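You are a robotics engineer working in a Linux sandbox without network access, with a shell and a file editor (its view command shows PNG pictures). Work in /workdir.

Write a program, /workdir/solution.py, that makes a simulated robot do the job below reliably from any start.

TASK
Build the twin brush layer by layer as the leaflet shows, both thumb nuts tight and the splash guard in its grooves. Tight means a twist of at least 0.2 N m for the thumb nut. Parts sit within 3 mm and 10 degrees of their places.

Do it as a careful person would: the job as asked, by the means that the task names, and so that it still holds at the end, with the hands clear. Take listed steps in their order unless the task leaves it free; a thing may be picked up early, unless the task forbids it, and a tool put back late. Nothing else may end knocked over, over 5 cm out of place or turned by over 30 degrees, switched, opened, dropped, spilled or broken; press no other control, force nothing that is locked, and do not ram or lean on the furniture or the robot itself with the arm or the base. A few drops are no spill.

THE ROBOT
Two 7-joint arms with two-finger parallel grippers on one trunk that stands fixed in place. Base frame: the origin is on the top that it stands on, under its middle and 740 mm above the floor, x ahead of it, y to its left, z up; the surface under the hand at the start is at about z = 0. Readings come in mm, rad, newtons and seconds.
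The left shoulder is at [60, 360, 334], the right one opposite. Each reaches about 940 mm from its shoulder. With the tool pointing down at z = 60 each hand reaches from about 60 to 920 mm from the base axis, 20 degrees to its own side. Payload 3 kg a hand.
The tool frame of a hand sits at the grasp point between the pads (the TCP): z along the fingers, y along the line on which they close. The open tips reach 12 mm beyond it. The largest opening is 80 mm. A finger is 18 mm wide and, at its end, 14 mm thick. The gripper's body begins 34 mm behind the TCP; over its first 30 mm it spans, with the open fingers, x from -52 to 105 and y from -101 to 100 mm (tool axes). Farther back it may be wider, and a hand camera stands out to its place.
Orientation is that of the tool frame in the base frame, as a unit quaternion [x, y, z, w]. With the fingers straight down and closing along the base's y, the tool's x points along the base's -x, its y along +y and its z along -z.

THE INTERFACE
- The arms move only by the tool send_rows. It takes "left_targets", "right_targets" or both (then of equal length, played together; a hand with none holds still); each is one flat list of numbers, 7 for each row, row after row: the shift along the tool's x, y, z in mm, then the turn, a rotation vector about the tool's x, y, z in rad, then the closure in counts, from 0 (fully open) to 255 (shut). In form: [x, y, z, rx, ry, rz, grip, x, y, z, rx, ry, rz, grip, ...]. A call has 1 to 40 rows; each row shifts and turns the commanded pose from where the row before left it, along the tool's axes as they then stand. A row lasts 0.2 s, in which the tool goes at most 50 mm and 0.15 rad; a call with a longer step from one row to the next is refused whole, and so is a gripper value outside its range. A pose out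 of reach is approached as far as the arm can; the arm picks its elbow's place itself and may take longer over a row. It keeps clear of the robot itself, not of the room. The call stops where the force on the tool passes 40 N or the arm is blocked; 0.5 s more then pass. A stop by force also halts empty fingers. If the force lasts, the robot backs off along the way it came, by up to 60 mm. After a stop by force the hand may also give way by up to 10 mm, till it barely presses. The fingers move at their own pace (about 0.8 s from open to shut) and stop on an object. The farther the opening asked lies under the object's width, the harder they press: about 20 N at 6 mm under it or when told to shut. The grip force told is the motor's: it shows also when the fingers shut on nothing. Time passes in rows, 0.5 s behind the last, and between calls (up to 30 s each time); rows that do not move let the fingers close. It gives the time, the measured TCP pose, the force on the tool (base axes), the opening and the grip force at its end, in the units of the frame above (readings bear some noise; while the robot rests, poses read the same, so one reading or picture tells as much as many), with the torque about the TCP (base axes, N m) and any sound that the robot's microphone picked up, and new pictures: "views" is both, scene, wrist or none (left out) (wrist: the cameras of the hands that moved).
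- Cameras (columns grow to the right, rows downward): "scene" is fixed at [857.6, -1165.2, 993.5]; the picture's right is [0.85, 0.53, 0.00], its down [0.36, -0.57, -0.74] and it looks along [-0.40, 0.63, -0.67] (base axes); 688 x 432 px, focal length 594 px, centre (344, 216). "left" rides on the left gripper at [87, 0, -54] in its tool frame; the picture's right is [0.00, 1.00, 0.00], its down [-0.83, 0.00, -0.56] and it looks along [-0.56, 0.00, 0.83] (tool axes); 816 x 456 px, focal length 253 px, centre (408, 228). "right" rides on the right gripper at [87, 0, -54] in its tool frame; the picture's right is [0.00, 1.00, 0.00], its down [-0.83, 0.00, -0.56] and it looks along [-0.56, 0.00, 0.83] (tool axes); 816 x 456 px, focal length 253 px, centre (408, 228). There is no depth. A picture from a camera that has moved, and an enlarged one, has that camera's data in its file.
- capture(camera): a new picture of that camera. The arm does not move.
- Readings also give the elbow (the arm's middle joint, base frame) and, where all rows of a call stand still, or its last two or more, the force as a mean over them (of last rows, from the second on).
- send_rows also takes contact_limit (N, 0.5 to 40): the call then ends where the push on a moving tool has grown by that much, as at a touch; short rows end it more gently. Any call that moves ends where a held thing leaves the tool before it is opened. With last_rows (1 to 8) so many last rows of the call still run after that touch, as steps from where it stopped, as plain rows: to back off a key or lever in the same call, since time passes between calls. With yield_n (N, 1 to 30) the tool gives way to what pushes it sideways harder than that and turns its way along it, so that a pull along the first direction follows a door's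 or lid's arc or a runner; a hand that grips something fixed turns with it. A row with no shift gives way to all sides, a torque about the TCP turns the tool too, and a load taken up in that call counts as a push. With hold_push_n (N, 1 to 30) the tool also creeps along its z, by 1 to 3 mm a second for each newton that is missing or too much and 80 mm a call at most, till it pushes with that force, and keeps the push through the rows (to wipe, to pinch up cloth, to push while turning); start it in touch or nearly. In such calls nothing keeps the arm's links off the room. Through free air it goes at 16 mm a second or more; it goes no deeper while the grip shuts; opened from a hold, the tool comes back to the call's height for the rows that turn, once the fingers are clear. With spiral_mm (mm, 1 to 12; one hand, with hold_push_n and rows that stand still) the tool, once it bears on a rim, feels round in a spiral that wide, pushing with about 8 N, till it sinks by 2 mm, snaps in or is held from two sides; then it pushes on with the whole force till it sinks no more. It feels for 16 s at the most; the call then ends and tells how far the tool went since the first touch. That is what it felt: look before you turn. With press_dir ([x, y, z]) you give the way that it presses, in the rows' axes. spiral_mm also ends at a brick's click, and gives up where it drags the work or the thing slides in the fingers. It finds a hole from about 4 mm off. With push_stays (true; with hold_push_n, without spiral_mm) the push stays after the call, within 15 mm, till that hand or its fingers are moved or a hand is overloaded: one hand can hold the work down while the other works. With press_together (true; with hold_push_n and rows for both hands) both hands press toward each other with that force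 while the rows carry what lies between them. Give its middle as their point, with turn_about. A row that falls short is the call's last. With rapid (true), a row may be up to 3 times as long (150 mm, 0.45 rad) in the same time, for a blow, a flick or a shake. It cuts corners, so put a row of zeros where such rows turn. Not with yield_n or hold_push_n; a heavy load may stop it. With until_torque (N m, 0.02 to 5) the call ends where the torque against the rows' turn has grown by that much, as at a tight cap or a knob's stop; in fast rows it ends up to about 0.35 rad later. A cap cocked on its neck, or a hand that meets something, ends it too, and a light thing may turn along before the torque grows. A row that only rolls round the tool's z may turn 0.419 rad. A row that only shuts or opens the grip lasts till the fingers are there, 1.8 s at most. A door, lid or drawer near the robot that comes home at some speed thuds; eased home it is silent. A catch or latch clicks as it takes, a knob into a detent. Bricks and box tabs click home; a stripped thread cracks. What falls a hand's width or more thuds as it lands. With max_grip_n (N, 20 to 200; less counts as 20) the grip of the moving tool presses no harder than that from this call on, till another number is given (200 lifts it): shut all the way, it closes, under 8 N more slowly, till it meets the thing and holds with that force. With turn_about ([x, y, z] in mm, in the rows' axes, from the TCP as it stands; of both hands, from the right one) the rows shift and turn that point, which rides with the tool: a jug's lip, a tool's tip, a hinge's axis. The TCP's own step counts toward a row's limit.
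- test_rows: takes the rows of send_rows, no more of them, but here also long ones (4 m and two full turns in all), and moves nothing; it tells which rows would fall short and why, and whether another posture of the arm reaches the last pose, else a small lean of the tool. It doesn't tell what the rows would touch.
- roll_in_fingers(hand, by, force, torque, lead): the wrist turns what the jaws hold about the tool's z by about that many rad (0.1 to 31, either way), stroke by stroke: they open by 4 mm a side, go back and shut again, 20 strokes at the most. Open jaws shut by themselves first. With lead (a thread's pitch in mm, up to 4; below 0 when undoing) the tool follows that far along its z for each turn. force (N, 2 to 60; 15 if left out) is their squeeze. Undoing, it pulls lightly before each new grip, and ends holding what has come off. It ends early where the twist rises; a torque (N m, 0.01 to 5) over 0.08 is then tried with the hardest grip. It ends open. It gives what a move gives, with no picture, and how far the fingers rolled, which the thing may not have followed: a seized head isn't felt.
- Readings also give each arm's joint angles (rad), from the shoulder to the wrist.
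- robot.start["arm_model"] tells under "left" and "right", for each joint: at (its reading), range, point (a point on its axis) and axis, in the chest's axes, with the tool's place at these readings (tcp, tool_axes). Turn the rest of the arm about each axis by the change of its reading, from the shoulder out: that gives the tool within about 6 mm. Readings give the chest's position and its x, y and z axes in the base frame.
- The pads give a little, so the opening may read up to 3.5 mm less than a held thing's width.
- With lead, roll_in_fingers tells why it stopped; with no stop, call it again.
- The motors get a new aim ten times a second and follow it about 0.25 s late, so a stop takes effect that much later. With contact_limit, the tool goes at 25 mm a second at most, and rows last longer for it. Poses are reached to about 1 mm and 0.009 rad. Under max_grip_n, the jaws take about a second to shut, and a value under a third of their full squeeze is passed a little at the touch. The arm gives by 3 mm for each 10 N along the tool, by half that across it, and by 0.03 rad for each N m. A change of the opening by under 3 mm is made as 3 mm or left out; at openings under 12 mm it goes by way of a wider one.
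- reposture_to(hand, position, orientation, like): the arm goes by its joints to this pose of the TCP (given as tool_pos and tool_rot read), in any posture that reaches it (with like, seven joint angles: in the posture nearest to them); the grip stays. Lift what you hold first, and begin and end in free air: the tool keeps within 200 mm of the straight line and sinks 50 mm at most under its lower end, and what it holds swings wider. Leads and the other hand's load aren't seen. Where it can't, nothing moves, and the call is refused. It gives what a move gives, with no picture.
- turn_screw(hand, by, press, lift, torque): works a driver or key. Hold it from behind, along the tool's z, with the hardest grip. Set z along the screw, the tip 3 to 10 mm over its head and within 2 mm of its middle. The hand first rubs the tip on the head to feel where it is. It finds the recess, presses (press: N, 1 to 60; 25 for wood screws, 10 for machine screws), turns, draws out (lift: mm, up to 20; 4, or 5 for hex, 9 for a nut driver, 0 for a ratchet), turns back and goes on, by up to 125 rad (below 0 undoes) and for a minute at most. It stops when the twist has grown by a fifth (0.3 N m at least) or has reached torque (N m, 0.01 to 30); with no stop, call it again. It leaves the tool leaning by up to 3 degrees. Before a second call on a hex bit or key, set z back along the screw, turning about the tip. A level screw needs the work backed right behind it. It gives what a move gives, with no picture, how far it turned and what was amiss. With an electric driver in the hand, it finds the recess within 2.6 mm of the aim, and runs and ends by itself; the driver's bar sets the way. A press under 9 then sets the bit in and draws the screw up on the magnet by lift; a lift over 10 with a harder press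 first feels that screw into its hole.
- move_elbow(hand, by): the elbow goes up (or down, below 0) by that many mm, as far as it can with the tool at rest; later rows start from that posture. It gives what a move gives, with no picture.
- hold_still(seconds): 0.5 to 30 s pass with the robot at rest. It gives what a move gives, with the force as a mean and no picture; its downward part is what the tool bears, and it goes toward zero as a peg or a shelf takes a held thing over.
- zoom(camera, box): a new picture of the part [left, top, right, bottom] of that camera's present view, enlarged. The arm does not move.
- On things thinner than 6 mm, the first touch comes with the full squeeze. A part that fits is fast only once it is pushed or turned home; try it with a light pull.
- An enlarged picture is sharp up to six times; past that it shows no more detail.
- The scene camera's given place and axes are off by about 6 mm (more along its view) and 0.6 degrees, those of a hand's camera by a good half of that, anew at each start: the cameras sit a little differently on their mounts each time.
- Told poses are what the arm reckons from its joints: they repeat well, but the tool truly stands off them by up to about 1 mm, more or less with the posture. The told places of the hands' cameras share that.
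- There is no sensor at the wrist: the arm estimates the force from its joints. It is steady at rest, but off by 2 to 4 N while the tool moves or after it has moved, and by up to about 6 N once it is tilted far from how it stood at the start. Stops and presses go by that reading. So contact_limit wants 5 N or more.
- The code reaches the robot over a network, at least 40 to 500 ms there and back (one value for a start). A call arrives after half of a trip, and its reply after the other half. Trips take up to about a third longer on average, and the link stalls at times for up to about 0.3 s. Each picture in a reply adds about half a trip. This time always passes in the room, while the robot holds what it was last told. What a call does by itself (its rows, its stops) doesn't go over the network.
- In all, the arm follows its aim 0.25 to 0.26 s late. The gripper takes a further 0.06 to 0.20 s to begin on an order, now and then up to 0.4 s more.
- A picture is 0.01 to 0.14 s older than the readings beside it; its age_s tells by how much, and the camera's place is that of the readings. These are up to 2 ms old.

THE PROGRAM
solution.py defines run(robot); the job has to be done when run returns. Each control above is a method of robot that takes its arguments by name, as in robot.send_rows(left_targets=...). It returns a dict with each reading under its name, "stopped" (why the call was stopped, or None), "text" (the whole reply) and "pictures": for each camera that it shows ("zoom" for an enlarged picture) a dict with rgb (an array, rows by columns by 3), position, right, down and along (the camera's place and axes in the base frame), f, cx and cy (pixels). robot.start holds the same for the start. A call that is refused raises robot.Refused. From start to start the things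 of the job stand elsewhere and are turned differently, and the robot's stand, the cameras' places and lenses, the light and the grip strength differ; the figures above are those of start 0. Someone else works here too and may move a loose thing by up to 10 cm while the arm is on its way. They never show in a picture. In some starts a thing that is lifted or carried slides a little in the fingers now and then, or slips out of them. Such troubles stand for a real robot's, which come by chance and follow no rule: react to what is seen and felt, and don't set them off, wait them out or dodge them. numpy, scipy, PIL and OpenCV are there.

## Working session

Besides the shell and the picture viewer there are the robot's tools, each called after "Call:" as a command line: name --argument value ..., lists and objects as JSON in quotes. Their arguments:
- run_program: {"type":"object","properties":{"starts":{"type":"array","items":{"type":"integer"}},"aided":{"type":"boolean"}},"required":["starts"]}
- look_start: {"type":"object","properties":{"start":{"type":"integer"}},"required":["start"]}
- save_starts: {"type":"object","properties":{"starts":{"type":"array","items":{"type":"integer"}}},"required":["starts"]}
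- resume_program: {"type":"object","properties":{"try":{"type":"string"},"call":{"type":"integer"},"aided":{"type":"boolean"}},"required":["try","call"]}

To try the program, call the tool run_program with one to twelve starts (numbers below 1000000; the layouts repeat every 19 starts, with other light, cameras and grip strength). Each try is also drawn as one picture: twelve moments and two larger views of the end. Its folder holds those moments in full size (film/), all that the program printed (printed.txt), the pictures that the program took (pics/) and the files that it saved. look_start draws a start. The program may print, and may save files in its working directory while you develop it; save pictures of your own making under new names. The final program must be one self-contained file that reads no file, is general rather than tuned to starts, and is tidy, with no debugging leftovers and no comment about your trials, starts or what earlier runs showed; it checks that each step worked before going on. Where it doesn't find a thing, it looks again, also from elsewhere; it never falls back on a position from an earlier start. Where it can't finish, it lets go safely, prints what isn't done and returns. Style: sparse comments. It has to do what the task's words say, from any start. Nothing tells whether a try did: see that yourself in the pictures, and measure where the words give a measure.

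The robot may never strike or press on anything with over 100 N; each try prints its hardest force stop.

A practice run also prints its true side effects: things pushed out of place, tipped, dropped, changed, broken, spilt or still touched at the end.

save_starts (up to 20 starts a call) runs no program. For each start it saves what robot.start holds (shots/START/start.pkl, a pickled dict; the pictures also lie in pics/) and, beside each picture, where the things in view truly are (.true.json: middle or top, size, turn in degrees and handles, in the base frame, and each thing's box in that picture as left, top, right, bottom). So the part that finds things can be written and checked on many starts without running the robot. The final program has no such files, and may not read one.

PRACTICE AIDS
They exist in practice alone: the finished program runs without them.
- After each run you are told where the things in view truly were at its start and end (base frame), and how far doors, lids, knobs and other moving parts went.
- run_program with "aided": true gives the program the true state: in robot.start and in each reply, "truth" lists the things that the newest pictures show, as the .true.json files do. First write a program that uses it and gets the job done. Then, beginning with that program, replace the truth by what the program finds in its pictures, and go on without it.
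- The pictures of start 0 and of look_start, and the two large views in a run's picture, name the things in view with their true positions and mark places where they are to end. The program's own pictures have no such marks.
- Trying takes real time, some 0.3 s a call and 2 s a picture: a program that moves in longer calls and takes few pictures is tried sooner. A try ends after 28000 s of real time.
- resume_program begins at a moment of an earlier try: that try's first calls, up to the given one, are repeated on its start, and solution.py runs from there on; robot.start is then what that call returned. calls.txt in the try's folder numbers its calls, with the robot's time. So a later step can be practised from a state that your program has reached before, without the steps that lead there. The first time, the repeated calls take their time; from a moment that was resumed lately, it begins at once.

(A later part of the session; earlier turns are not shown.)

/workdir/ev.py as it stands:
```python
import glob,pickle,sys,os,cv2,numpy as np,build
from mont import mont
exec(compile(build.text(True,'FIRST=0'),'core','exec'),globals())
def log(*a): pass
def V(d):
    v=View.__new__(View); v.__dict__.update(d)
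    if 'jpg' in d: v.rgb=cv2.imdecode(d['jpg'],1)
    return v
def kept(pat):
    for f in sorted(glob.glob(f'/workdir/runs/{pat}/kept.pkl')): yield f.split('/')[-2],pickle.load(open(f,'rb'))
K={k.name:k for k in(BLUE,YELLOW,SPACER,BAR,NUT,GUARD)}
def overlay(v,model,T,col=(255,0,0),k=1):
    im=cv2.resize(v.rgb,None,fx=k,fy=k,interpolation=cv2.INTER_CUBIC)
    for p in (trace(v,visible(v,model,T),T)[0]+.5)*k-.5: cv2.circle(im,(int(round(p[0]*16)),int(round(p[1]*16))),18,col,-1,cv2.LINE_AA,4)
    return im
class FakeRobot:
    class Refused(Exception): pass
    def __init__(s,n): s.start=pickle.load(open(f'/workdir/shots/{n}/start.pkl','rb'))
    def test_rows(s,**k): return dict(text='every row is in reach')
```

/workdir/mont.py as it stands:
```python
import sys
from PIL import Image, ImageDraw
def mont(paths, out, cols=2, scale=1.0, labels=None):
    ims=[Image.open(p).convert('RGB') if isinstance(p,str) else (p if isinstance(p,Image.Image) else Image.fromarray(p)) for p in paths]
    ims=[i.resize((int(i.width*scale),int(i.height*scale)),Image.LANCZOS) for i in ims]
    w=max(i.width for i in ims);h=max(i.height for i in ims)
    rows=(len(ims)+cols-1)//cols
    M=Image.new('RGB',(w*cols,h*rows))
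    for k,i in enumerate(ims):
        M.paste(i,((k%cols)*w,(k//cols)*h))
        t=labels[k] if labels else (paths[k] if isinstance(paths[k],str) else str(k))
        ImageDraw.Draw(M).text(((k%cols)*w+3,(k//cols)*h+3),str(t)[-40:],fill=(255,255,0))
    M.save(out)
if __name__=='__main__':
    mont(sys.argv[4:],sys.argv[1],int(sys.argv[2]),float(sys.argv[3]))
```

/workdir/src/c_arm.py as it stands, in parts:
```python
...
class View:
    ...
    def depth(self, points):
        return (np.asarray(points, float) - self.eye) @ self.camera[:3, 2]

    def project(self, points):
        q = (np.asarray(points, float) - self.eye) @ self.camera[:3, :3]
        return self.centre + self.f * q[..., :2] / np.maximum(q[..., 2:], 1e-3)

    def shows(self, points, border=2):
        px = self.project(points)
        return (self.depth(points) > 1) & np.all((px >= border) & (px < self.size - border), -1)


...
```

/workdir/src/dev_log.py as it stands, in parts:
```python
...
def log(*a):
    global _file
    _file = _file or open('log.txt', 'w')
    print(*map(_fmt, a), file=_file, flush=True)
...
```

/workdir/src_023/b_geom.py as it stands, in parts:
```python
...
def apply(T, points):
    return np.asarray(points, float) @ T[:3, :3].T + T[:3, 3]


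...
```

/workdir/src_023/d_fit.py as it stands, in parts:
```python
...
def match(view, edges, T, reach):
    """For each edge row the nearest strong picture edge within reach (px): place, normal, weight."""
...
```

```bash
cd /workdir && sed -n '208,226p' runs/033_start15/log.txt | cut -c1-200; sed -n '260,277p' runs/033_start36/log.txt | cut -c1-200; cat > s.py <<'E'
from ev import *
ims=[];lab=[]
for pat in ('033_start15','033_start36'):
  for name,ks in kept(pat):
    for k in ks:
        if k['tag'] in('examine','in_hand') and k['kind']=='thumb nut':
            v=V(k['views'][0]); ims.append(overlay(v,nut_model,k['T'])); lab.append(name+k['tag']+' %.2f'%k['quality'])
mont(ims,'v/a.png',4,0.5,lab)
E
python3 s.py
```

```text
STATE 15 STEP thumb nut [-26.   0. 141.] call 422 t 642.80
examine thumb nut 0.88 [730.3 -517.5 18.4] 0.00
grasp [730.3 -517.5 26.4] roll 69.46 tilt 0.00 rel 0.00 fold 609.23 room 5.00
gripped 25.00 [37.8]
NOT ARRIVED [[730.0, -517.0, 96.0]] [730.6 -518.2 96.3] [-0.5 0.8 0.4 1.6 -0.3 0.8 -1.8] stopped in row 3 (right hand): the held thing left the tool; the commanded pose is now the measured one
TROUBLE Trouble('the thumb nut left the fingers') 659.70
base 3 0.78 [0.7 -0.7] -45.12
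on base thumb nut 0.10 [1.3 3.0 11.9]
survey [('thu', 219, 6, 18), ('thu', 729, -520, 18), ('spl', 283, 35, 59)]
examine thumb nut 0.89 [727.9 -519.5 18.6] 0.00
grasp [727.9 -519.5 26.6] roll 35.93 tilt 0.00 rel -0.00 fold 607.37 room 5.00
gripped 25.20 [38.2]
in hand thumb nut 0.82 [-0.8 -0.0 7.5] change [-0.2 -0.0 -0.0] [0.2 0.1 -0.0]
   stage 164.90 [-0.4 0.4 164.3] [-0.0 -0.3 0.2] [1.8 1.6 -0.1] True
   stage 161.90 [0.2 -0.6 162.5] [0.4 0.4 0.1] [0.5 1.8 -0.4] True
   stage 158.90 [0.0 0.3 158.7] [-0.2 0.3 0.1] [1.5 0.5 -2.1] True
   stage 156.90 [-0.2 0.5 156.8] [-0.0 -0.3 -0.3] [1.4 0.3 -1.6] True
   stage 148.90 [0.0 -0.0 149.0] [-0.1 -0.1 0.1] [0.8 2.0 -3.3] True
on base thumb nut 0.84 [-0.3 0.5 7.2]
STATE 16 STEP thumb nut [ 26.   0. 141.] call 561 t 904.60
examine thumb nut 0.79 [94.8 2.4 18.6] 0.00
grasp [94.8 2.4 29.3] roll 50.47 tilt 24.00 rel -24.00 fold 311.67 room 3.84
gripped 25.40 [24.9]
NOT ARRIVED [[118.0, 2.0, 94.0]] [118.3 2.9 93.8] [0.8 0.1 0.6 2.7 0.7 0.6 -2.4] stopped in row 3 (right hand): the held thing left the tool; the commanded pose is now the measured one
TROUBLE Trouble('the thumb nut left the fingers') 922.50
base 3 0.68 [-0.6 0.7] -45.57
on base thumb nut 0.11 [-1.3 0.8 11.1]
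survey [('thu', 101, 1, 18), ('spl', 283, 36, 59)]
examine thumb nut 0.79 [104.0 1.8 18.3] 0.00
grasp [104.0 1.8 28.3] roll 51.93 tilt 16.00 rel -16.00 fold 304.48 room 3.95
gripped 25.20 [25.2]
in hand thumb nut 0.82 [2.8 -0.0 9.7] change [0.1 -0.0 -0.2] [-0.2 -0.1 0.1]
put down [497.0 -501.2 9.0] [0.7 0.7 0.2] [-1.0 0.5 0.1]
examine thumb nut 0.79 [497.5 -500.2 18.6] 0.00
grasp [497.5 -500.2 26.6] roll 62.79 tilt 0.00 rel -0.00 fold 384.66 room 5.00
gripped 25.40 [24.9]
in hand thumb nut 0.81 [-0.1 -0.0 8.4] change [-0.0 -0.0 -0.1] [0.0 0.2 -0.0]
```

View /workdir/v/a.png

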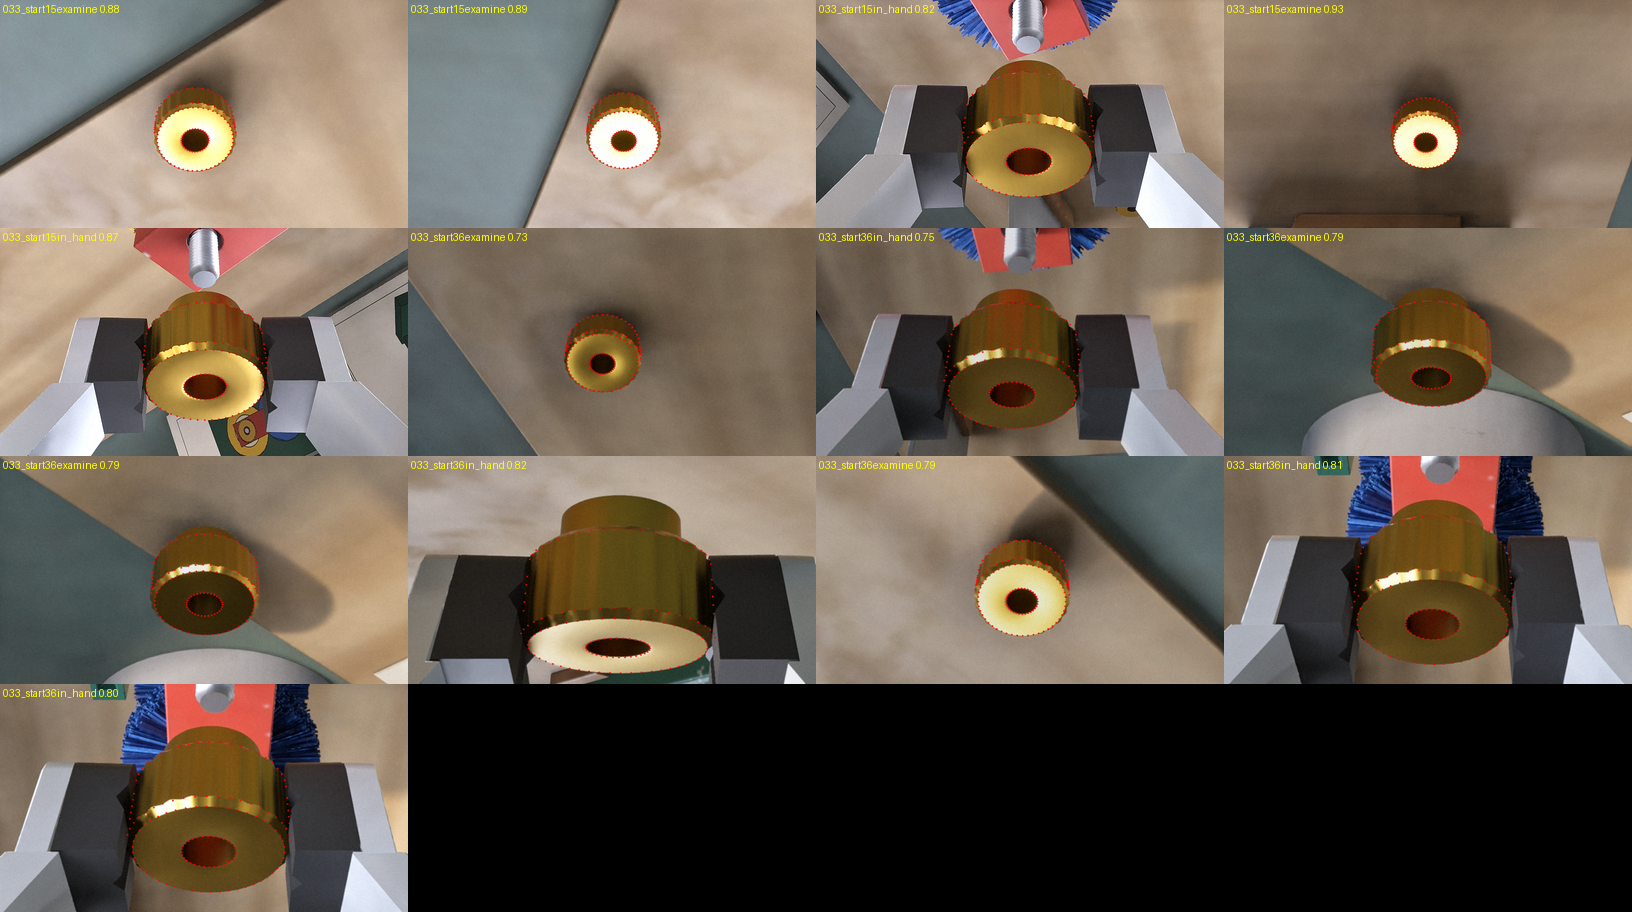

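```bash
cd /workdir && sed -n '181,185p;194,199p' runs/023_start0/log.txt | cut -c1-220; sed -n '126,134p' runs/033_start25/log.txt | cut -c1-260;  sed -n '318,320p;330,336p' runs/023_start35/log.txt | cut -c1-200; python3 - <<'E'
import glob,re,numpy as np
for f in sorted(glob.glob('runs/0[23]3_start*/log.txt')):
    for l in open(f):
        m=re.match(r'in hand (.*) ([\d.]+) \[(.*?)\] change \[(.*?)\] \[(.*?)\]',l)
        if m:
            d=np.array(m[4].split(),float); r=np.array(m[5].split(),float)
            if np.linalg.norm(d)>2.5 or np.linalg.norm(r)>4 or float(m[2])<0.55: print(f[5:16],l.strip())
E
```

```text
put down [523.7 -494.5 9.0] [-0.3 0.4 -0.8] [0.2 1.6 0.0]
examine blue ring 0.89 [525.1 -495.6 15.9] 0.00
grasp [525.1 -495.6 22.9] roll -39.99 tilt 0.00 rel 0.00 fold 409.92 room 5.00
gripped 57.40 [19.9]
NOT ARRIVED [[525.0, -495.0, 214.0], [409.0, -233.0, 171.0]] [485.1 -406.8 199.6] time: 531.2
TROUBLE the blue ring left the fingers 531.20
guard fits [0.33, 0.35, 0.71]
survey [('blu', 512, -467, 16), ('bri', 598, -434, 20), ('thu', 180, 23, 18), ('thu', 714, -450, 18), ('spa', 251, -171, 16), ('spl', 283, 33, 59)]
examine blue ring 0.89 [513.3 -467.1 14.3] 0.00
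grasp [513.3 -467.1 22.8] roll 35.80 tilt 0.00 rel 0.00 fold 391.87 room 5.00
gripped 56.80 [19.9]
examine blue ring 0.90 [143.5 36.1 16.1] 0.00
grasp [143.5 36.1 23.1] roll -66.83 tilt 0.00 rel -0.00 fold 333.42 room 4.48
gripped 56.40 [24.2]
NOT ARRIVED [[144.0, 36.0, 93.0]] [143.6 36.1 93.4] [1.5 0.1 -0.1 2.7 0.0 0.3 0.4] stopped in row 3 (right hand): the held thing left the tool; the commanded pose is now the measured one
TROUBLE Trouble('the blue ring left the fingers') 352.00
base 3 0.75 [0.5 0.1] -44.82
on base blue ring 0.24 [-0.4 -1.8 3.3]
survey [('blu', 205, -135, 16), ('blu', 144, 36, 16), ('yel', 511, -565, 13), ('bri', 730, -435, 20), ('thu', 694, -536, 18), ('thu', 247, -1, 18), ('spa', 304, -41, 16), ('spa', 546, -169, 16), ('spa', 88, -150, 7), ('spl', 283, 36, 59)]
examine blue ring 0.73 [144.8 35.6 17.5] 0.00
examine splash guard 0.83 [283.5 35.1 59.0] 0.00
grasp [283.5 35.1 105.0] roll 29.27 tilt 0.00 rel -0.00 fold 366.34 room 5.00
gripped 3.50 [42.4]
TROUBLE the splash guard left the fingers 808.90
guard fits [0.3, 0.4, 0.54]
survey [('spl', 278, 32, 59)]
examine splash guard 0.66 [278.9 30.0 59.0] 0.00
grasp [278.9 30.0 105.0] roll 29.11 tilt 0.00 rel 0.00 fold 359.74 room 5.00
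gripped 3.50 [41.5]
in hand splash guard 0.82 [0.3 0.1 45.6] change [0.0 0.1 0.0] [-0.2 0.3 -0.2]
023_start0/ in hand bridge bar 0.80 [-2.4 0.0 7.7] change [0.7 0.0 -3.4] [0.3 2.6 -0.0]
023_start0/ in hand blue ring 0.73 [1.9 -0.0 10.6] change [-0.6 -0.0 2.4] [-1.4 -1.4 -3.5]
023_start0/ in hand blue ring 0.73 [1.2 -0.0 6.8] change [1.2 -0.0 -1.3] [-0.8 -0.2 -8.2]
023_start0/ in hand spacer 0.79 [-2.1 0.0 8.5] change [-0.6 0.0 -0.2] [-1.6 -0.2 6.3]
023_start1/ in hand spacer 0.59 [5.7 0.0 8.1] change [-0.0 0.0 -0.2] [-2.2 -1.5 -4.0]
023_start21 in hand bridge bar 0.68 [0.1 -0.3 12.1] change [-0.1 -0.3 -1.6] [4.6 1.2 0.4]
023_start22 in hand spacer 0.68 [1.0 0.0 7.1] change [1.0 0.0 -0.0] [0.5 0.3 -7.8]
023_start25 in hand blue ring 0.72 [0.5 -0.1 12.3] change [0.3 -0.1 6.0] [0.4 0.2 0.2]
023_start28 in hand bridge bar 0.69 [0.5 0.1 10.6] change [-0.1 0.1 1.4] [-4.0 -0.3 0.2]
023_start29 in hand splash guard 0.71 [-3.1 0.3 47.6] change [-3.2 0.3 2.2] [-0.3 -1.7 0.1]
023_start29 in hand splash guard 0.73 [-8.2 0.3 51.1] change [-5.1 0.0 3.5] [0.1 -2.5 0.1]
023_start31 in hand bridge bar 0.74 [-2.8 0.4 12.2] change [-0.1 0.4 1.3] [-5.8 -0.6 -0.7]
023_start32 in hand bridge bar 0.63 [-1.6 0.2 10.9] change [-0.8 0.2 1.9] [-4.7 0.2 0.2]
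023_start35 in hand yellow ring 0.78 [-0.7 0.1 7.8] change [-0.5 0.1 0.4] [-0.1 -0.3 6.1]
023_start35 in hand spacer 0.63 [-0.1 0.0 10.2] change [-0.3 0.0 3.6] [-0.0 -0.3 -3.0]
033_start1/ in hand blue ring 0.64 [-4.3 0.3 11.1] change [-0.2 0.3 -1.2] [-2.0 -5.3 -3.5]
033_start1/ in hand spacer 0.59 [5.8 -0.2 8.0] change [-0.0 -0.2 -0.1] [-5.6 -2.4 -10.0]
033_start11 in hand bridge bar 0.63 [-1.2 0.1 10.3] change [-0.8 0.1 0.8] [-4.2 -0.4 -0.4]
033_start11 in hand blue ring 0.60 [-6.6 -0.4 6.4] change [0.5 -0.4 -0.7] [2.1 5.3 2.1]
033_start14 in hand bridge bar 0.75 [-4.4 0.1 12.5] change [-0.6 0.1 1.9] [-4.9 -1.1 -1.0]
033_start15 in hand bridge bar 0.70 [-0.3 0.0 10.7] change [-0.1 0.0 0.9] [-4.4 0.3 0.3]
033_start15 in hand spacer 0.69 [-1.2 -0.1 9.4] change [-0.3 -0.1 3.4] [-0.4 0.3 -2.9]
033_start15 in hand splash guard 0.83 [0.8 -0.2 48.9] change [0.5 -0.2 2.6] [-0.2 -0.0 0.1]
033_start18 in hand bridge bar 0.64 [-0.6 0.0 10.4] change [-0.1 0.0 0.5] [-6.2 0.2 -0.2]
033_start20 in hand bridge bar 0.79 [-3.2 0.6 12.7] change [-0.6 0.6 1.9] [-10.1 0.4 -0.5]
033_start20 in hand blue ring 0.48 [1.2 -2.6 9.2] change [-0.8 -2.6 -0.3] [-14.1 14.3 -31.2]
033_start20 in hand blue ring 0.75 [-3.2 0.8 12.0] change [-0.7 0.8 0.0] [-2.9 -0.9 -5.1]
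033_start20 in hand bridge bar 0.71 [-0.0 0.0 12.1] change [0.4 0.0 2.8] [-0.6 0.3 0.3]
033_start20 in hand splash guard 0.80 [0.6 -0.4 52.0] change [0.2 -0.4 6.0] [0.1 0.1 0.2]
033_start21 in hand bridge bar 0.63 [0.1 -0.0 10.0] change [0.1 -0.0 1.1] [-5.2 -0.4 0.7]
033_start23 in hand bridge bar 0.71 [-0.2 0.2 11.1] change [-0.1 0.2 1.4] [-4.7 -0.2 0.1]
033_start23 in hand spacer 0.66 [-9.1 0.4 6.1] change [-0.3 0.4 0.4] [-3.4 0.1 -2.9]
033_start25 in hand spacer 0.73 [-0.5 -0.0 9.8] change [-0.4 -0.0 2.6] [-0.1 -0.1 -3.5]
033_start25 in hand splash guard 0.75 [-2.7 -0.5 47.6] change [-2.3 -0.5 1.0] [0.2 -1.2 0.1]
033_start36 in hand blue ring 0.69 [-6.4 -0.4 5.4] change [1.1 -0.4 -0.8] [3.0 4.9 4.0]
033_start6/ in hand bridge bar 0.67 [-0.2 0.2 11.5] change [-0.6 0.2 1.3] [-5.6 -0.2 0.4]
033_start6/ in hand yellow ring 0.68 [0.6 0.0 7.2] change [0.0 0.0 0.3] [-0.2 0.4 4.1]
033_start6/ in hand spacer 0.70 [-0.8 0.1 10.6] change [-0.3 0.1 3.5] [-0.1 0.4 -3.6]
033_start6/ in hand spacer 0.74 [0.4 0.1 7.1] change [0.4 0.1 -0.4] [0.2 -0.2 4.5]
033_start6/ in hand splash guard 0.75 [0.0 0.0 52.9] change [-0.4 0.0 6.9] [-0.2 -0.1 0.0]
```

```bash
cd /workdir && ls shots | tr '\n' ' '; cat > s.py <<'E'
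from ev import *
ims=[];lab=[]
seen=set()
for name,ks in list(kept('033_start*'))+list(kept('023_start*')):
    n=int(name.split('start')[1])
    if n%19 in seen: continue
    seen.add(n%19)
    k=[k for k in ks if k['tag']=='survey'][0]
    # leaflet plane redrawn from the survey views
    u,w=np.meshgrid(np.arange(-250,250,1.25),np.arange(300,-10,-1.25))
    P=apply(k['base'],np.dstack([u,185+w*np.sin(np.radians(31)),w*np.cos(np.radians(31))]))
    out=np.zeros(u.shape+(3,),np.float32); best=np.zeros(u.shape)
    for v in map(V,k['views']):
        px=v.project(P); wt=v.shows(P)*(px[...,1]<300)/np.maximum(v.depth(P),1)/np.linalg.norm(P-v.eye,axis=2)**3
        im=cv2.remap(v.rgb,np.float32(px),None,cv2.INTER_LINEAR); m=wt>best; out[m]=im[m]; best=np.maximum(best,wt)
    out=np.clip(out/np.percentile(out,97)*255,0,255).astype(np.uint8)
    ims.append(out); lab.append('%s L%d'%(name,n%19))
mont(ims,'v/a.png',4,1.0,lab); print(sorted(seen))
E
python3 s.py
```

```text
0 1 10 11 12 13 14 15 16 17 18 2 3 4 5 6 7 8 9 [0, 1, 2, 3, 4, 6, 7, 9, 10, 11, 12, 13, 14, 15, 16, 17, 18]
```

View /workdir/v/a.png

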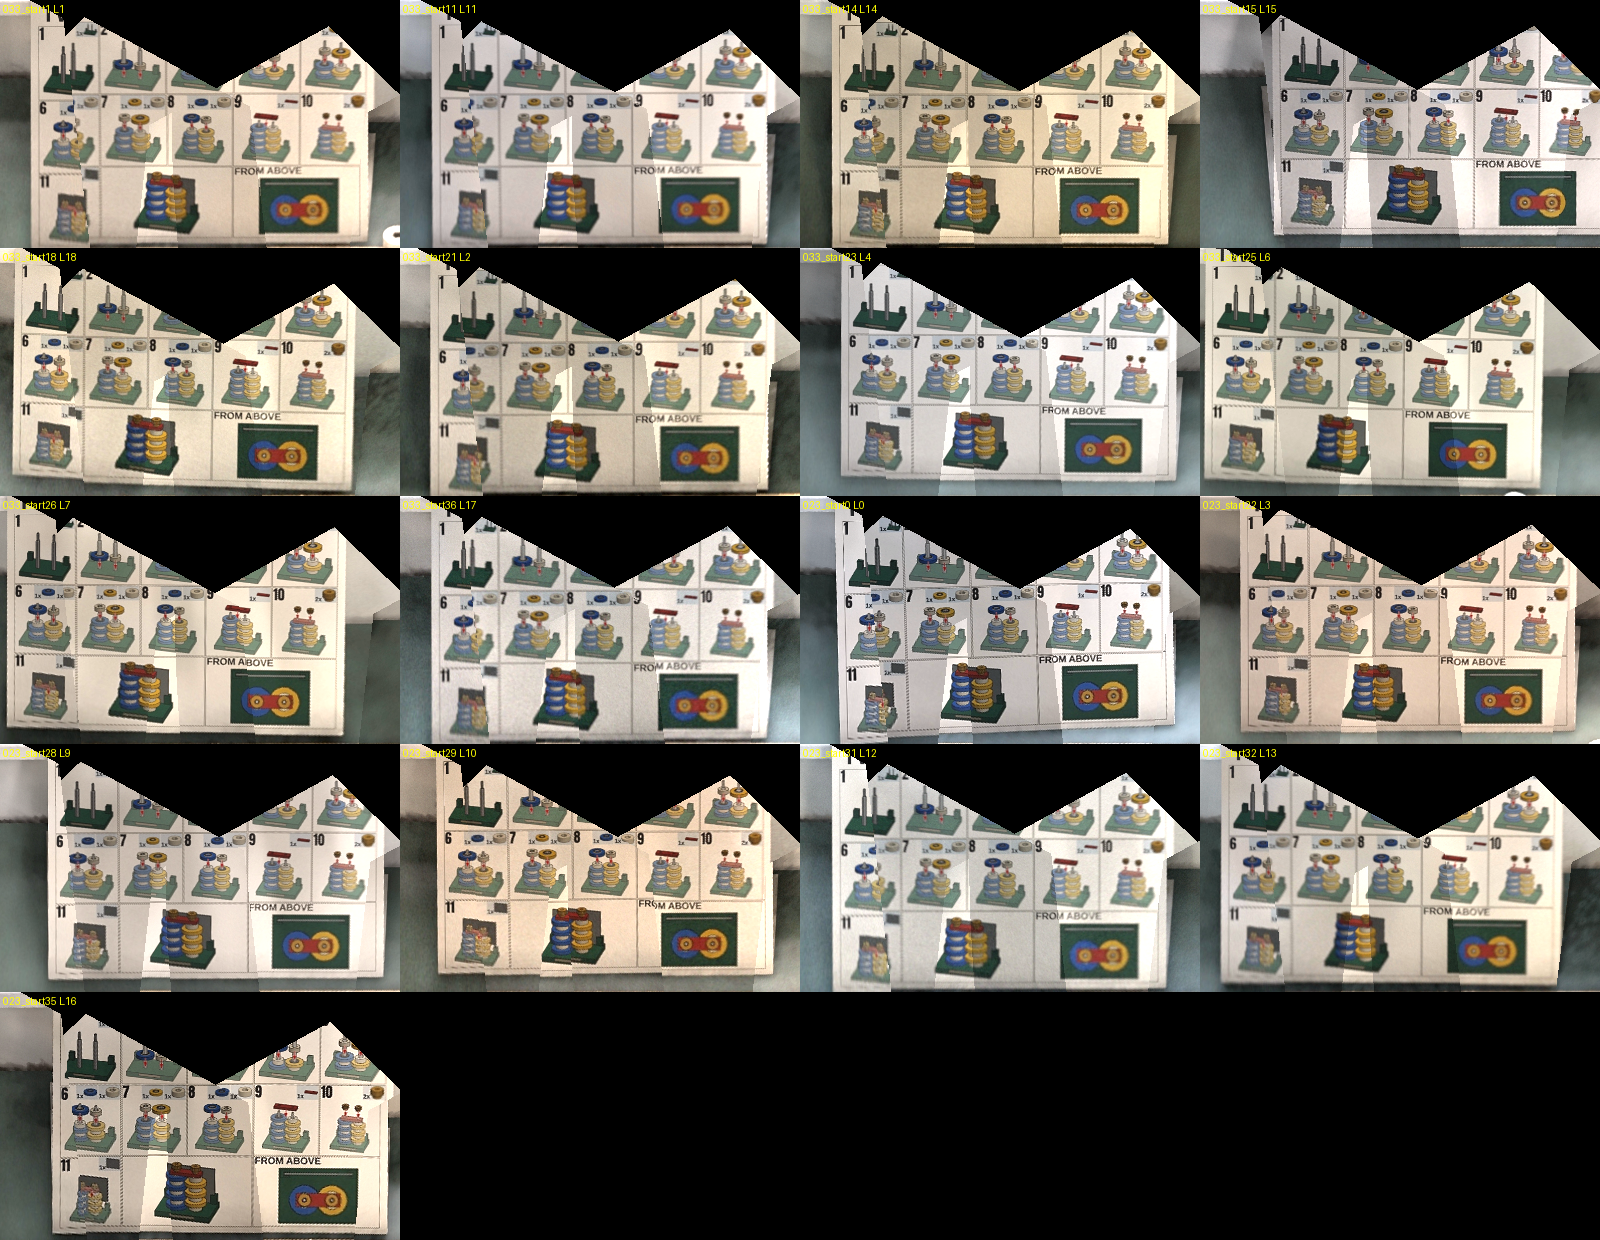

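```bash
cd /workdir && wc -l src/*.py && cat build.py && cat src/a_head.py src/a_const.py src/b_geom.py src/c_arm.py
```

```text
   19 src/a_const.py
   14 src/a_head.py
  101 src/b_geom.py
  189 src/c_arm.py
  176 src/d_fit.py
   44 src/dev_collect.py
   40 src/dev_log.py
   54 src/dev_phys.py
   96 src/dev_stage1.py
   63 src/e_see.py
   65 src/f_models.py
  127 src/g_kinds.py
  199 src/h_room.py
  588 src/i_job.py
   21 src/x_roll.py
 1796 total
import sys,re
P=['a_head','a_const','b_geom','c_arm','d_fit','e_see','f_models','g_kinds','h_room','i_job']
def text(dev,extra=''):
    T=[open(f'/workdir/src/{p}.py').read() for p in P]
    if dev: return T[0]+open('/workdir/src/dev_log.py').read()+''.join(T[1:])+'\n'+extra+'\n'
    return ''.join(l for l in ''.join(T).splitlines(True) if not l.rstrip().endswith('# dev'))
if __name__=='__main__':
    open('/workdir/solution.py','w').write(text(sys.argv[1]=='dev','\n'.join(sys.argv[2:])))
"""Builds the twin brush: seven layers on two hex shafts, bridge bar, two thumb nuts, splash guard.

Lengths are in mm, poses are 4x4 matrices in the robot's base frame.
"""
import itertools
from dataclasses import dataclass, replace
from functools import partial

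import cv2
import numpy as np
from scipy.optimize import least_squares
from scipy.spatial import cKDTree
from scipy.spatial.transform import Rotation


UP = np.array([0.0, 0.0, 1.0])

FULL_OPENING = 80.0
WRIST_BACK, WRIST_ASIDE = 207.0, 88.0
TRAVEL_Z = 200.0
STAND_OFF = 70.0
PARKING = np.array([280.0, 260.0, 420.0])

# The kit, in the axes of its base: x from the left shaft to the right one, y towards the guard, z from the table.
SHAFT_X, PLATE_Z, SHOULDER_Z, TIP_Z = 26.0, 25.0, 117.8, 145.9
POST_Z, GROOVE_Y = 50.45, 50.3
BOARD_X, BOARD_Y, BOARD_Z = (-420.0, 420.0), (-150.0, 170.0), 9.0
LAYER = 14.0
BAR_HALF = np.array([42.0, 13.0, 4.5])
GUARD_HALF = np.array([65.5, 2.0, 50.0])
THREAD_LEAD = 1.25
STROKE = 4.4
NUT_TORQUE = 0.2
# ---------------------------------------------------------------- geometry

def pose(position=(0, 0, 0), rotvec=(0, 0, 0)):
    T = np.eye(4)
    T[:3, :3] = Rotation.from_rotvec(np.array(rotvec, float)).as_matrix()
    T[:3, 3] = position
    return T


def level(position, yaw=0.0):
    return pose(position, (0, 0, yaw))


def shifted(T, by):
    return pose(by) @ T


def raised_to(T, z):
    return shifted(T, (0, 0, z - T[2, 3]))


def apply(T, points):
    return np.asarray(points, float) @ T[:3, :3].T + T[:3, 3]


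def inverse(T):
    return np.linalg.inv(T)


def unit(v):
    return v / np.maximum(np.linalg.norm(v, axis=-1, keepdims=True), 1e-9)


def wrap(angle, period=2 * np.pi):
    return (angle + period / 2) % period - period / 2


def ramp(x, low, high):
    return np.clip((x - low) / (high - low), 0, 1)


def heading(v):
    return np.arctan2(v[1], v[0])


def gap(a, b):
    """Level distance between two points."""
    return float(np.hypot(a[0] - b[0], a[1] - b[1]))


def rotvec_of(T):
    return Rotation.from_matrix(T[:3, :3]).as_rotvec()


def apart(A, B):
    """About how far the hand's outer parts go between two poses."""
    return float(np.linalg.norm(A[:3, 3] - B[:3, 3]) + 50 * np.linalg.norm(A[:3, :3] - B[:3, :3]))


def swing(a, b):
    """The shortest rotation vector from direction a to direction b."""
    axis = np.cross(a, b)
    return unit(axis) * np.arctan2(np.linalg.norm(axis), np.dot(a, b))


def tilt_of(T):
    return float(np.arccos(np.clip(T[2, 2], -1, 1)))


def lean_of(H):
    """How far the hand leans, camera side up, against the axis of a thing that has this pose in the tool's axes."""
    return float(np.arctan2(H[0, 2], -H[2, 2]))


def hand_pose(position, yaw, tilt=(0, 0, 0)):
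    """Fingers down, the camera's side towards yaw, then tilted about the base axes."""
    return pose(position, tilt) @ level((0, 0, 0), yaw) @ pose(rotvec=(np.pi, 0, 0))


def yaw_and_tilt(T):
    tilt = swing(-UP, T[:3, 2])
    return heading(Rotation.from_rotvec(-tilt).apply(T[:3, 0].copy())), tilt


def grid(*spans, step):
    axes = [np.linspace(a, b, int(np.ceil((b - a) / step)) + 1) for a, b in spans]
    return np.stack(np.meshgrid(*axes, indexing='ij'), -1).reshape(-1, len(spans))


def ring_points(radius, z, count):
    a = np.arange(count) * 2 * np.pi / count
    return np.c_[radius * np.cos(a), radius * np.sin(a), np.full(count, z)]


def column(radius, bottom, top, step=5.0):
    count = int(max(8, 2 * np.pi * radius / step))
    wall = [ring_points(radius, z, count) for (z,) in grid((bottom, top), step=step)]
    lid = [ring_points(r, top, count) for r in np.arange(0, radius, 7.0)]
    return np.vstack(wall + lid)


# ---------------------------------------------------------------- arms

class Trouble(Exception):
    """A step went wrong."""


class View:
    """A picture with the pose of the camera that took it."""

    def __init__(self, picture, camera):
        self.rgb, self.camera = np.asarray(picture['rgb']), camera
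        self.f, self.centre = float(picture['f']), np.array([picture['cx'], picture['cy']], float) - 0.5
        self.size = np.array(self.rgb.shape[1::-1])

    @property
    def eye(self):
        return self.camera[:3, 3]

    def depth(self, points):
        return (np.asarray(points, float) - self.eye) @ self.camera[:3, 2]

    def project(self, points):
        q = (np.asarray(points, float) - self.eye) @ self.camera[:3, :3]
        return self.centre + self.f * q[..., :2] / np.maximum(q[..., 2:], 1e-3)

    def shows(self, points, border=2):
        px = self.project(points)
        return (self.depth(points) > 1) & np.all((px >= border) & (px < self.size - border), -1)


class Arm:
    def __init__(self, robot, name, shared):
        self.robot, self.name, self.shared = robot, name, shared
        start = robot.start
        model = start['arm_model'][name]
        self.shoulder = np.add(start['chest position'], model['point'][0])
        self.wrist_middle = np.mean(model['range'][6])
        self.wrist_sense = np.sign(np.dot(model['axis'][6], model['tool_axes'][2]))
        self.easy_roll = -self.wrist_sense * self.wrist_middle
        self.aim = self.pose
        told = start['pictures'][name]
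        axes = Rotation.from_matrix(np.c_[told['right'], told['down'], told['along']])
        self.mount = inverse(self.pose) @ pose(told['position'], axes.as_rotvec())
        self.width = FULL_OPENING

    def read(self, key):
        return np.array(self.shared['readings'][f'{self.name}_{key}'], float)

    @property
    def pose(self):
        T = pose(self.read('tool_pos'))
        T[:3, :3] = Rotation.from_quat(self.read('tool_rot')).as_matrix()
        return T

    @property
    def opening(self):
        return float(self.read('opening'))

    def roll(self, T):
        """The hand's turn away from the middle of the wrist's range."""
        return wrap(yaw_and_tilt(T)[0] - np.pi - heading(T[:3, 3] - self.shoulder) - self.easy_roll)

    def wrist(self, T):
        """Where the forearm ends."""
        z = T[:3, 2]
        back = T[:3, 3] - WRIST_BACK * z
        inward = self.shoulder - back
        return back + WRIST_ASIDE * unit(inward - (inward @ z) * z)

    def fold(self, T):
        return float(np.linalg.norm(self.wrist(T) - self.shoulder))

    def suits(self, T):
        return abs(self.roll(T)) < 2.8 and 190 < self.fold(T) < 730

    def strain(self, T):
        """How near the pose brings the wrist or the elbow to its stop."""
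        return ramp(abs(self.roll(T)), 2.2, 2.8) + ramp(self.fold(T), 250, 190) + ramp(self.fold(T), 670, 730)

    def turn_to(self, T):
        return np.hypot(self.roll(T) - self.roll(self.aim), np.linalg.norm(yaw_and_tilt(T)[1] - yaw_and_tilt(self.aim)[1]))

    def path(self, goals, step, turn, start=None):
        """Poses through the goals, rolling the way that stays within the wrist's range."""
        poses, here = [], self.aim if start is None else start
        for goal in goals:
            (yaw, tilt), (end_yaw, end_tilt) = yaw_and_tilt(here), yaw_and_tilt(goal)
            a, b = here[:3, 3], goal[:3, 3]
            by = self.roll(goal) - self.roll(here) + wrap(heading(b - self.shoulder) - heading(a - self.shoulder))
            angle = np.hypot(by, np.linalg.norm(end_tilt - tilt))
            count = int(max(1, np.ceil(np.linalg.norm(b - a) / step), np.ceil(angle / turn)))
            for k in np.arange(1, count + 1) / count:
                poses.append(hand_pose(a + k * (b - a), yaw + k * by, tilt + k * (end_tilt - tilt)))
            here = goal
        return poses

    def rows(self, poses):
        grip = float(round(255 * (1 - np.clip(self.width / FULL_OPENING, 0, 1))))
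        steps = [inverse(a) @ b for a, b in zip([self.aim] + poses, poses)]
        return {f'{self.name}_targets': [float(x) for s in steps for x in (*s[:3, 3], *rotvec_of(s), grip)]}

    def reaches(self, *goals):
        try:
            reply = self.robot.test_rows(**self.rows(self.path(goals, 400, 0.7)))
        except self.robot.Refused:
            return False
        return 'short' not in reply['text']

    def note(self, reply, aim=None):
        """Takes over the readings and keeps track of the commanded pose, which the arm follows within 1 mm."""
        self.shared['readings'] = reply
        miss = inverse(self.aim if aim is None else aim) @ self.pose
        off = max(np.linalg.norm(miss[:3, 3]), 100 * np.linalg.norm(rotvec_of(miss)))
        if aim is None or reply['stopped'] or off > 3:
            self.aim = self.pose
        else:
            self.aim = aim @ pose(0.25 * miss[:3, 3], 0.25 * rotvec_of(miss))
        return not reply['stopped'] and off < 8

    def move(self, *goals, step=45.0, turn=0.13, **options):
        """True if the hand got there without a stop."""
        poses = self.path([goal for goal in goals for _ in range(2)], step, turn)[:-1]
        for k in range(0, len(poses), 40):
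            part = poses[k:k + 40]
            if not self.note(self.robot.send_rows(**self.rows(part), **options), part[-1]):
                return False
        return True

    def go(self, *goals, **options):
        if not self.move(*goals, **options):
            log('GO FAILED', self.name, [g[:3, 3].round().tolist() for g in goals], self.pose[:3, 3], words(self.shared['readings']))  # dev
            raise Trouble(f'the {self.name} arm did not get where it was sent')

    def descend(self, goal, stages, limit):
        """Comes down gently in stages, each reckoned from where the hand really stands, which works off the joints' friction."""
        for above in stages:
            self.aim = self.pose
            arrived = self.move(shifted(goal, above * UP), step=4, contact_limit=limit)
            log('   stage', above, (self.pose - goal)[:3, 3], np.degrees(rotvec_of(self.pose @ inverse(goal))), self.read('ft_force'), arrived)  # dev
            if not arrived:
                return False
        return True

    def grip(self, width, **options):
        self.width = width
        self.note(self.robot.send_rows(**self.rows([self.aim]), **options), self.aim)

    def spin(self, by, lead=0.0, turn=0.4, **options):
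        """Rolls about the tool's z, following a thread of this lead. True if nothing stopped it."""
        angles = np.linspace(0, by, int(abs(by) / turn) + 2)[1:]
        poses = [self.aim @ level((0, 0, lead * angle / (2 * np.pi)), angle) for angle in angles]
        return self.note(self.robot.send_rows(**self.rows(poses), **options), poses[-1])

    def wind(self, to=0.0):
        """Rolls the wrist till it stands this far from the middle of its range."""
        self.spin(to + self.wrist_sense * (self.wrist_middle - self.read('joint angles')[6]))

    @property
    def twist(self):
        """How far the upper arm is turned out of its usual posture."""
        return abs(self.read('joint angles')[2])

    def raise_elbow(self):
        self.note(self.robot.move_elbow(hand=self.name, by=200), self.aim)

    def reposture(self, T):
        """Goes by the joints to this pose, in the posture that the arm began with."""
        like = [*self.robot.start[f'{self.name}_joint angles'][:6], self.wrist_middle]
        self.note(self.robot.reposture_to(hand=self.name, position=T[:3, 3].tolist(), like=[float(q) for q in like],
                                          orientation=Rotation.from_matrix(T[:3, :3]).as_quat().tolist()))

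    def view(self, picture):
        """The camera is placed by the tool's pose, so that what is seen and what is moved share one frame."""
        return View(picture, self.pose @ self.mount)

    def look(self):
        return self.view(self.robot.capture(camera=self.name)['pictures'][self.name])

    def zoom(self, points):
        """An enlarged picture that holds these points."""
        whole = self.view(self.robot.start['pictures'][self.name])
        px = np.clip(whole.project(points), 0, whole.size)
        size = np.clip(np.max(np.ptp(px, axis=0) / whole.size), 1 / 6, 1) * whole.size
        corner = np.clip((px.min(0) + px.max(0) - size) / 2, 0, whole.size - size)
        box = [int(round(x)) for x in (*corner, *(corner + size))]
        picture = self.robot.zoom(camera=self.name, box=box)['pictures']['zoom']
        return self.view(picture)
```

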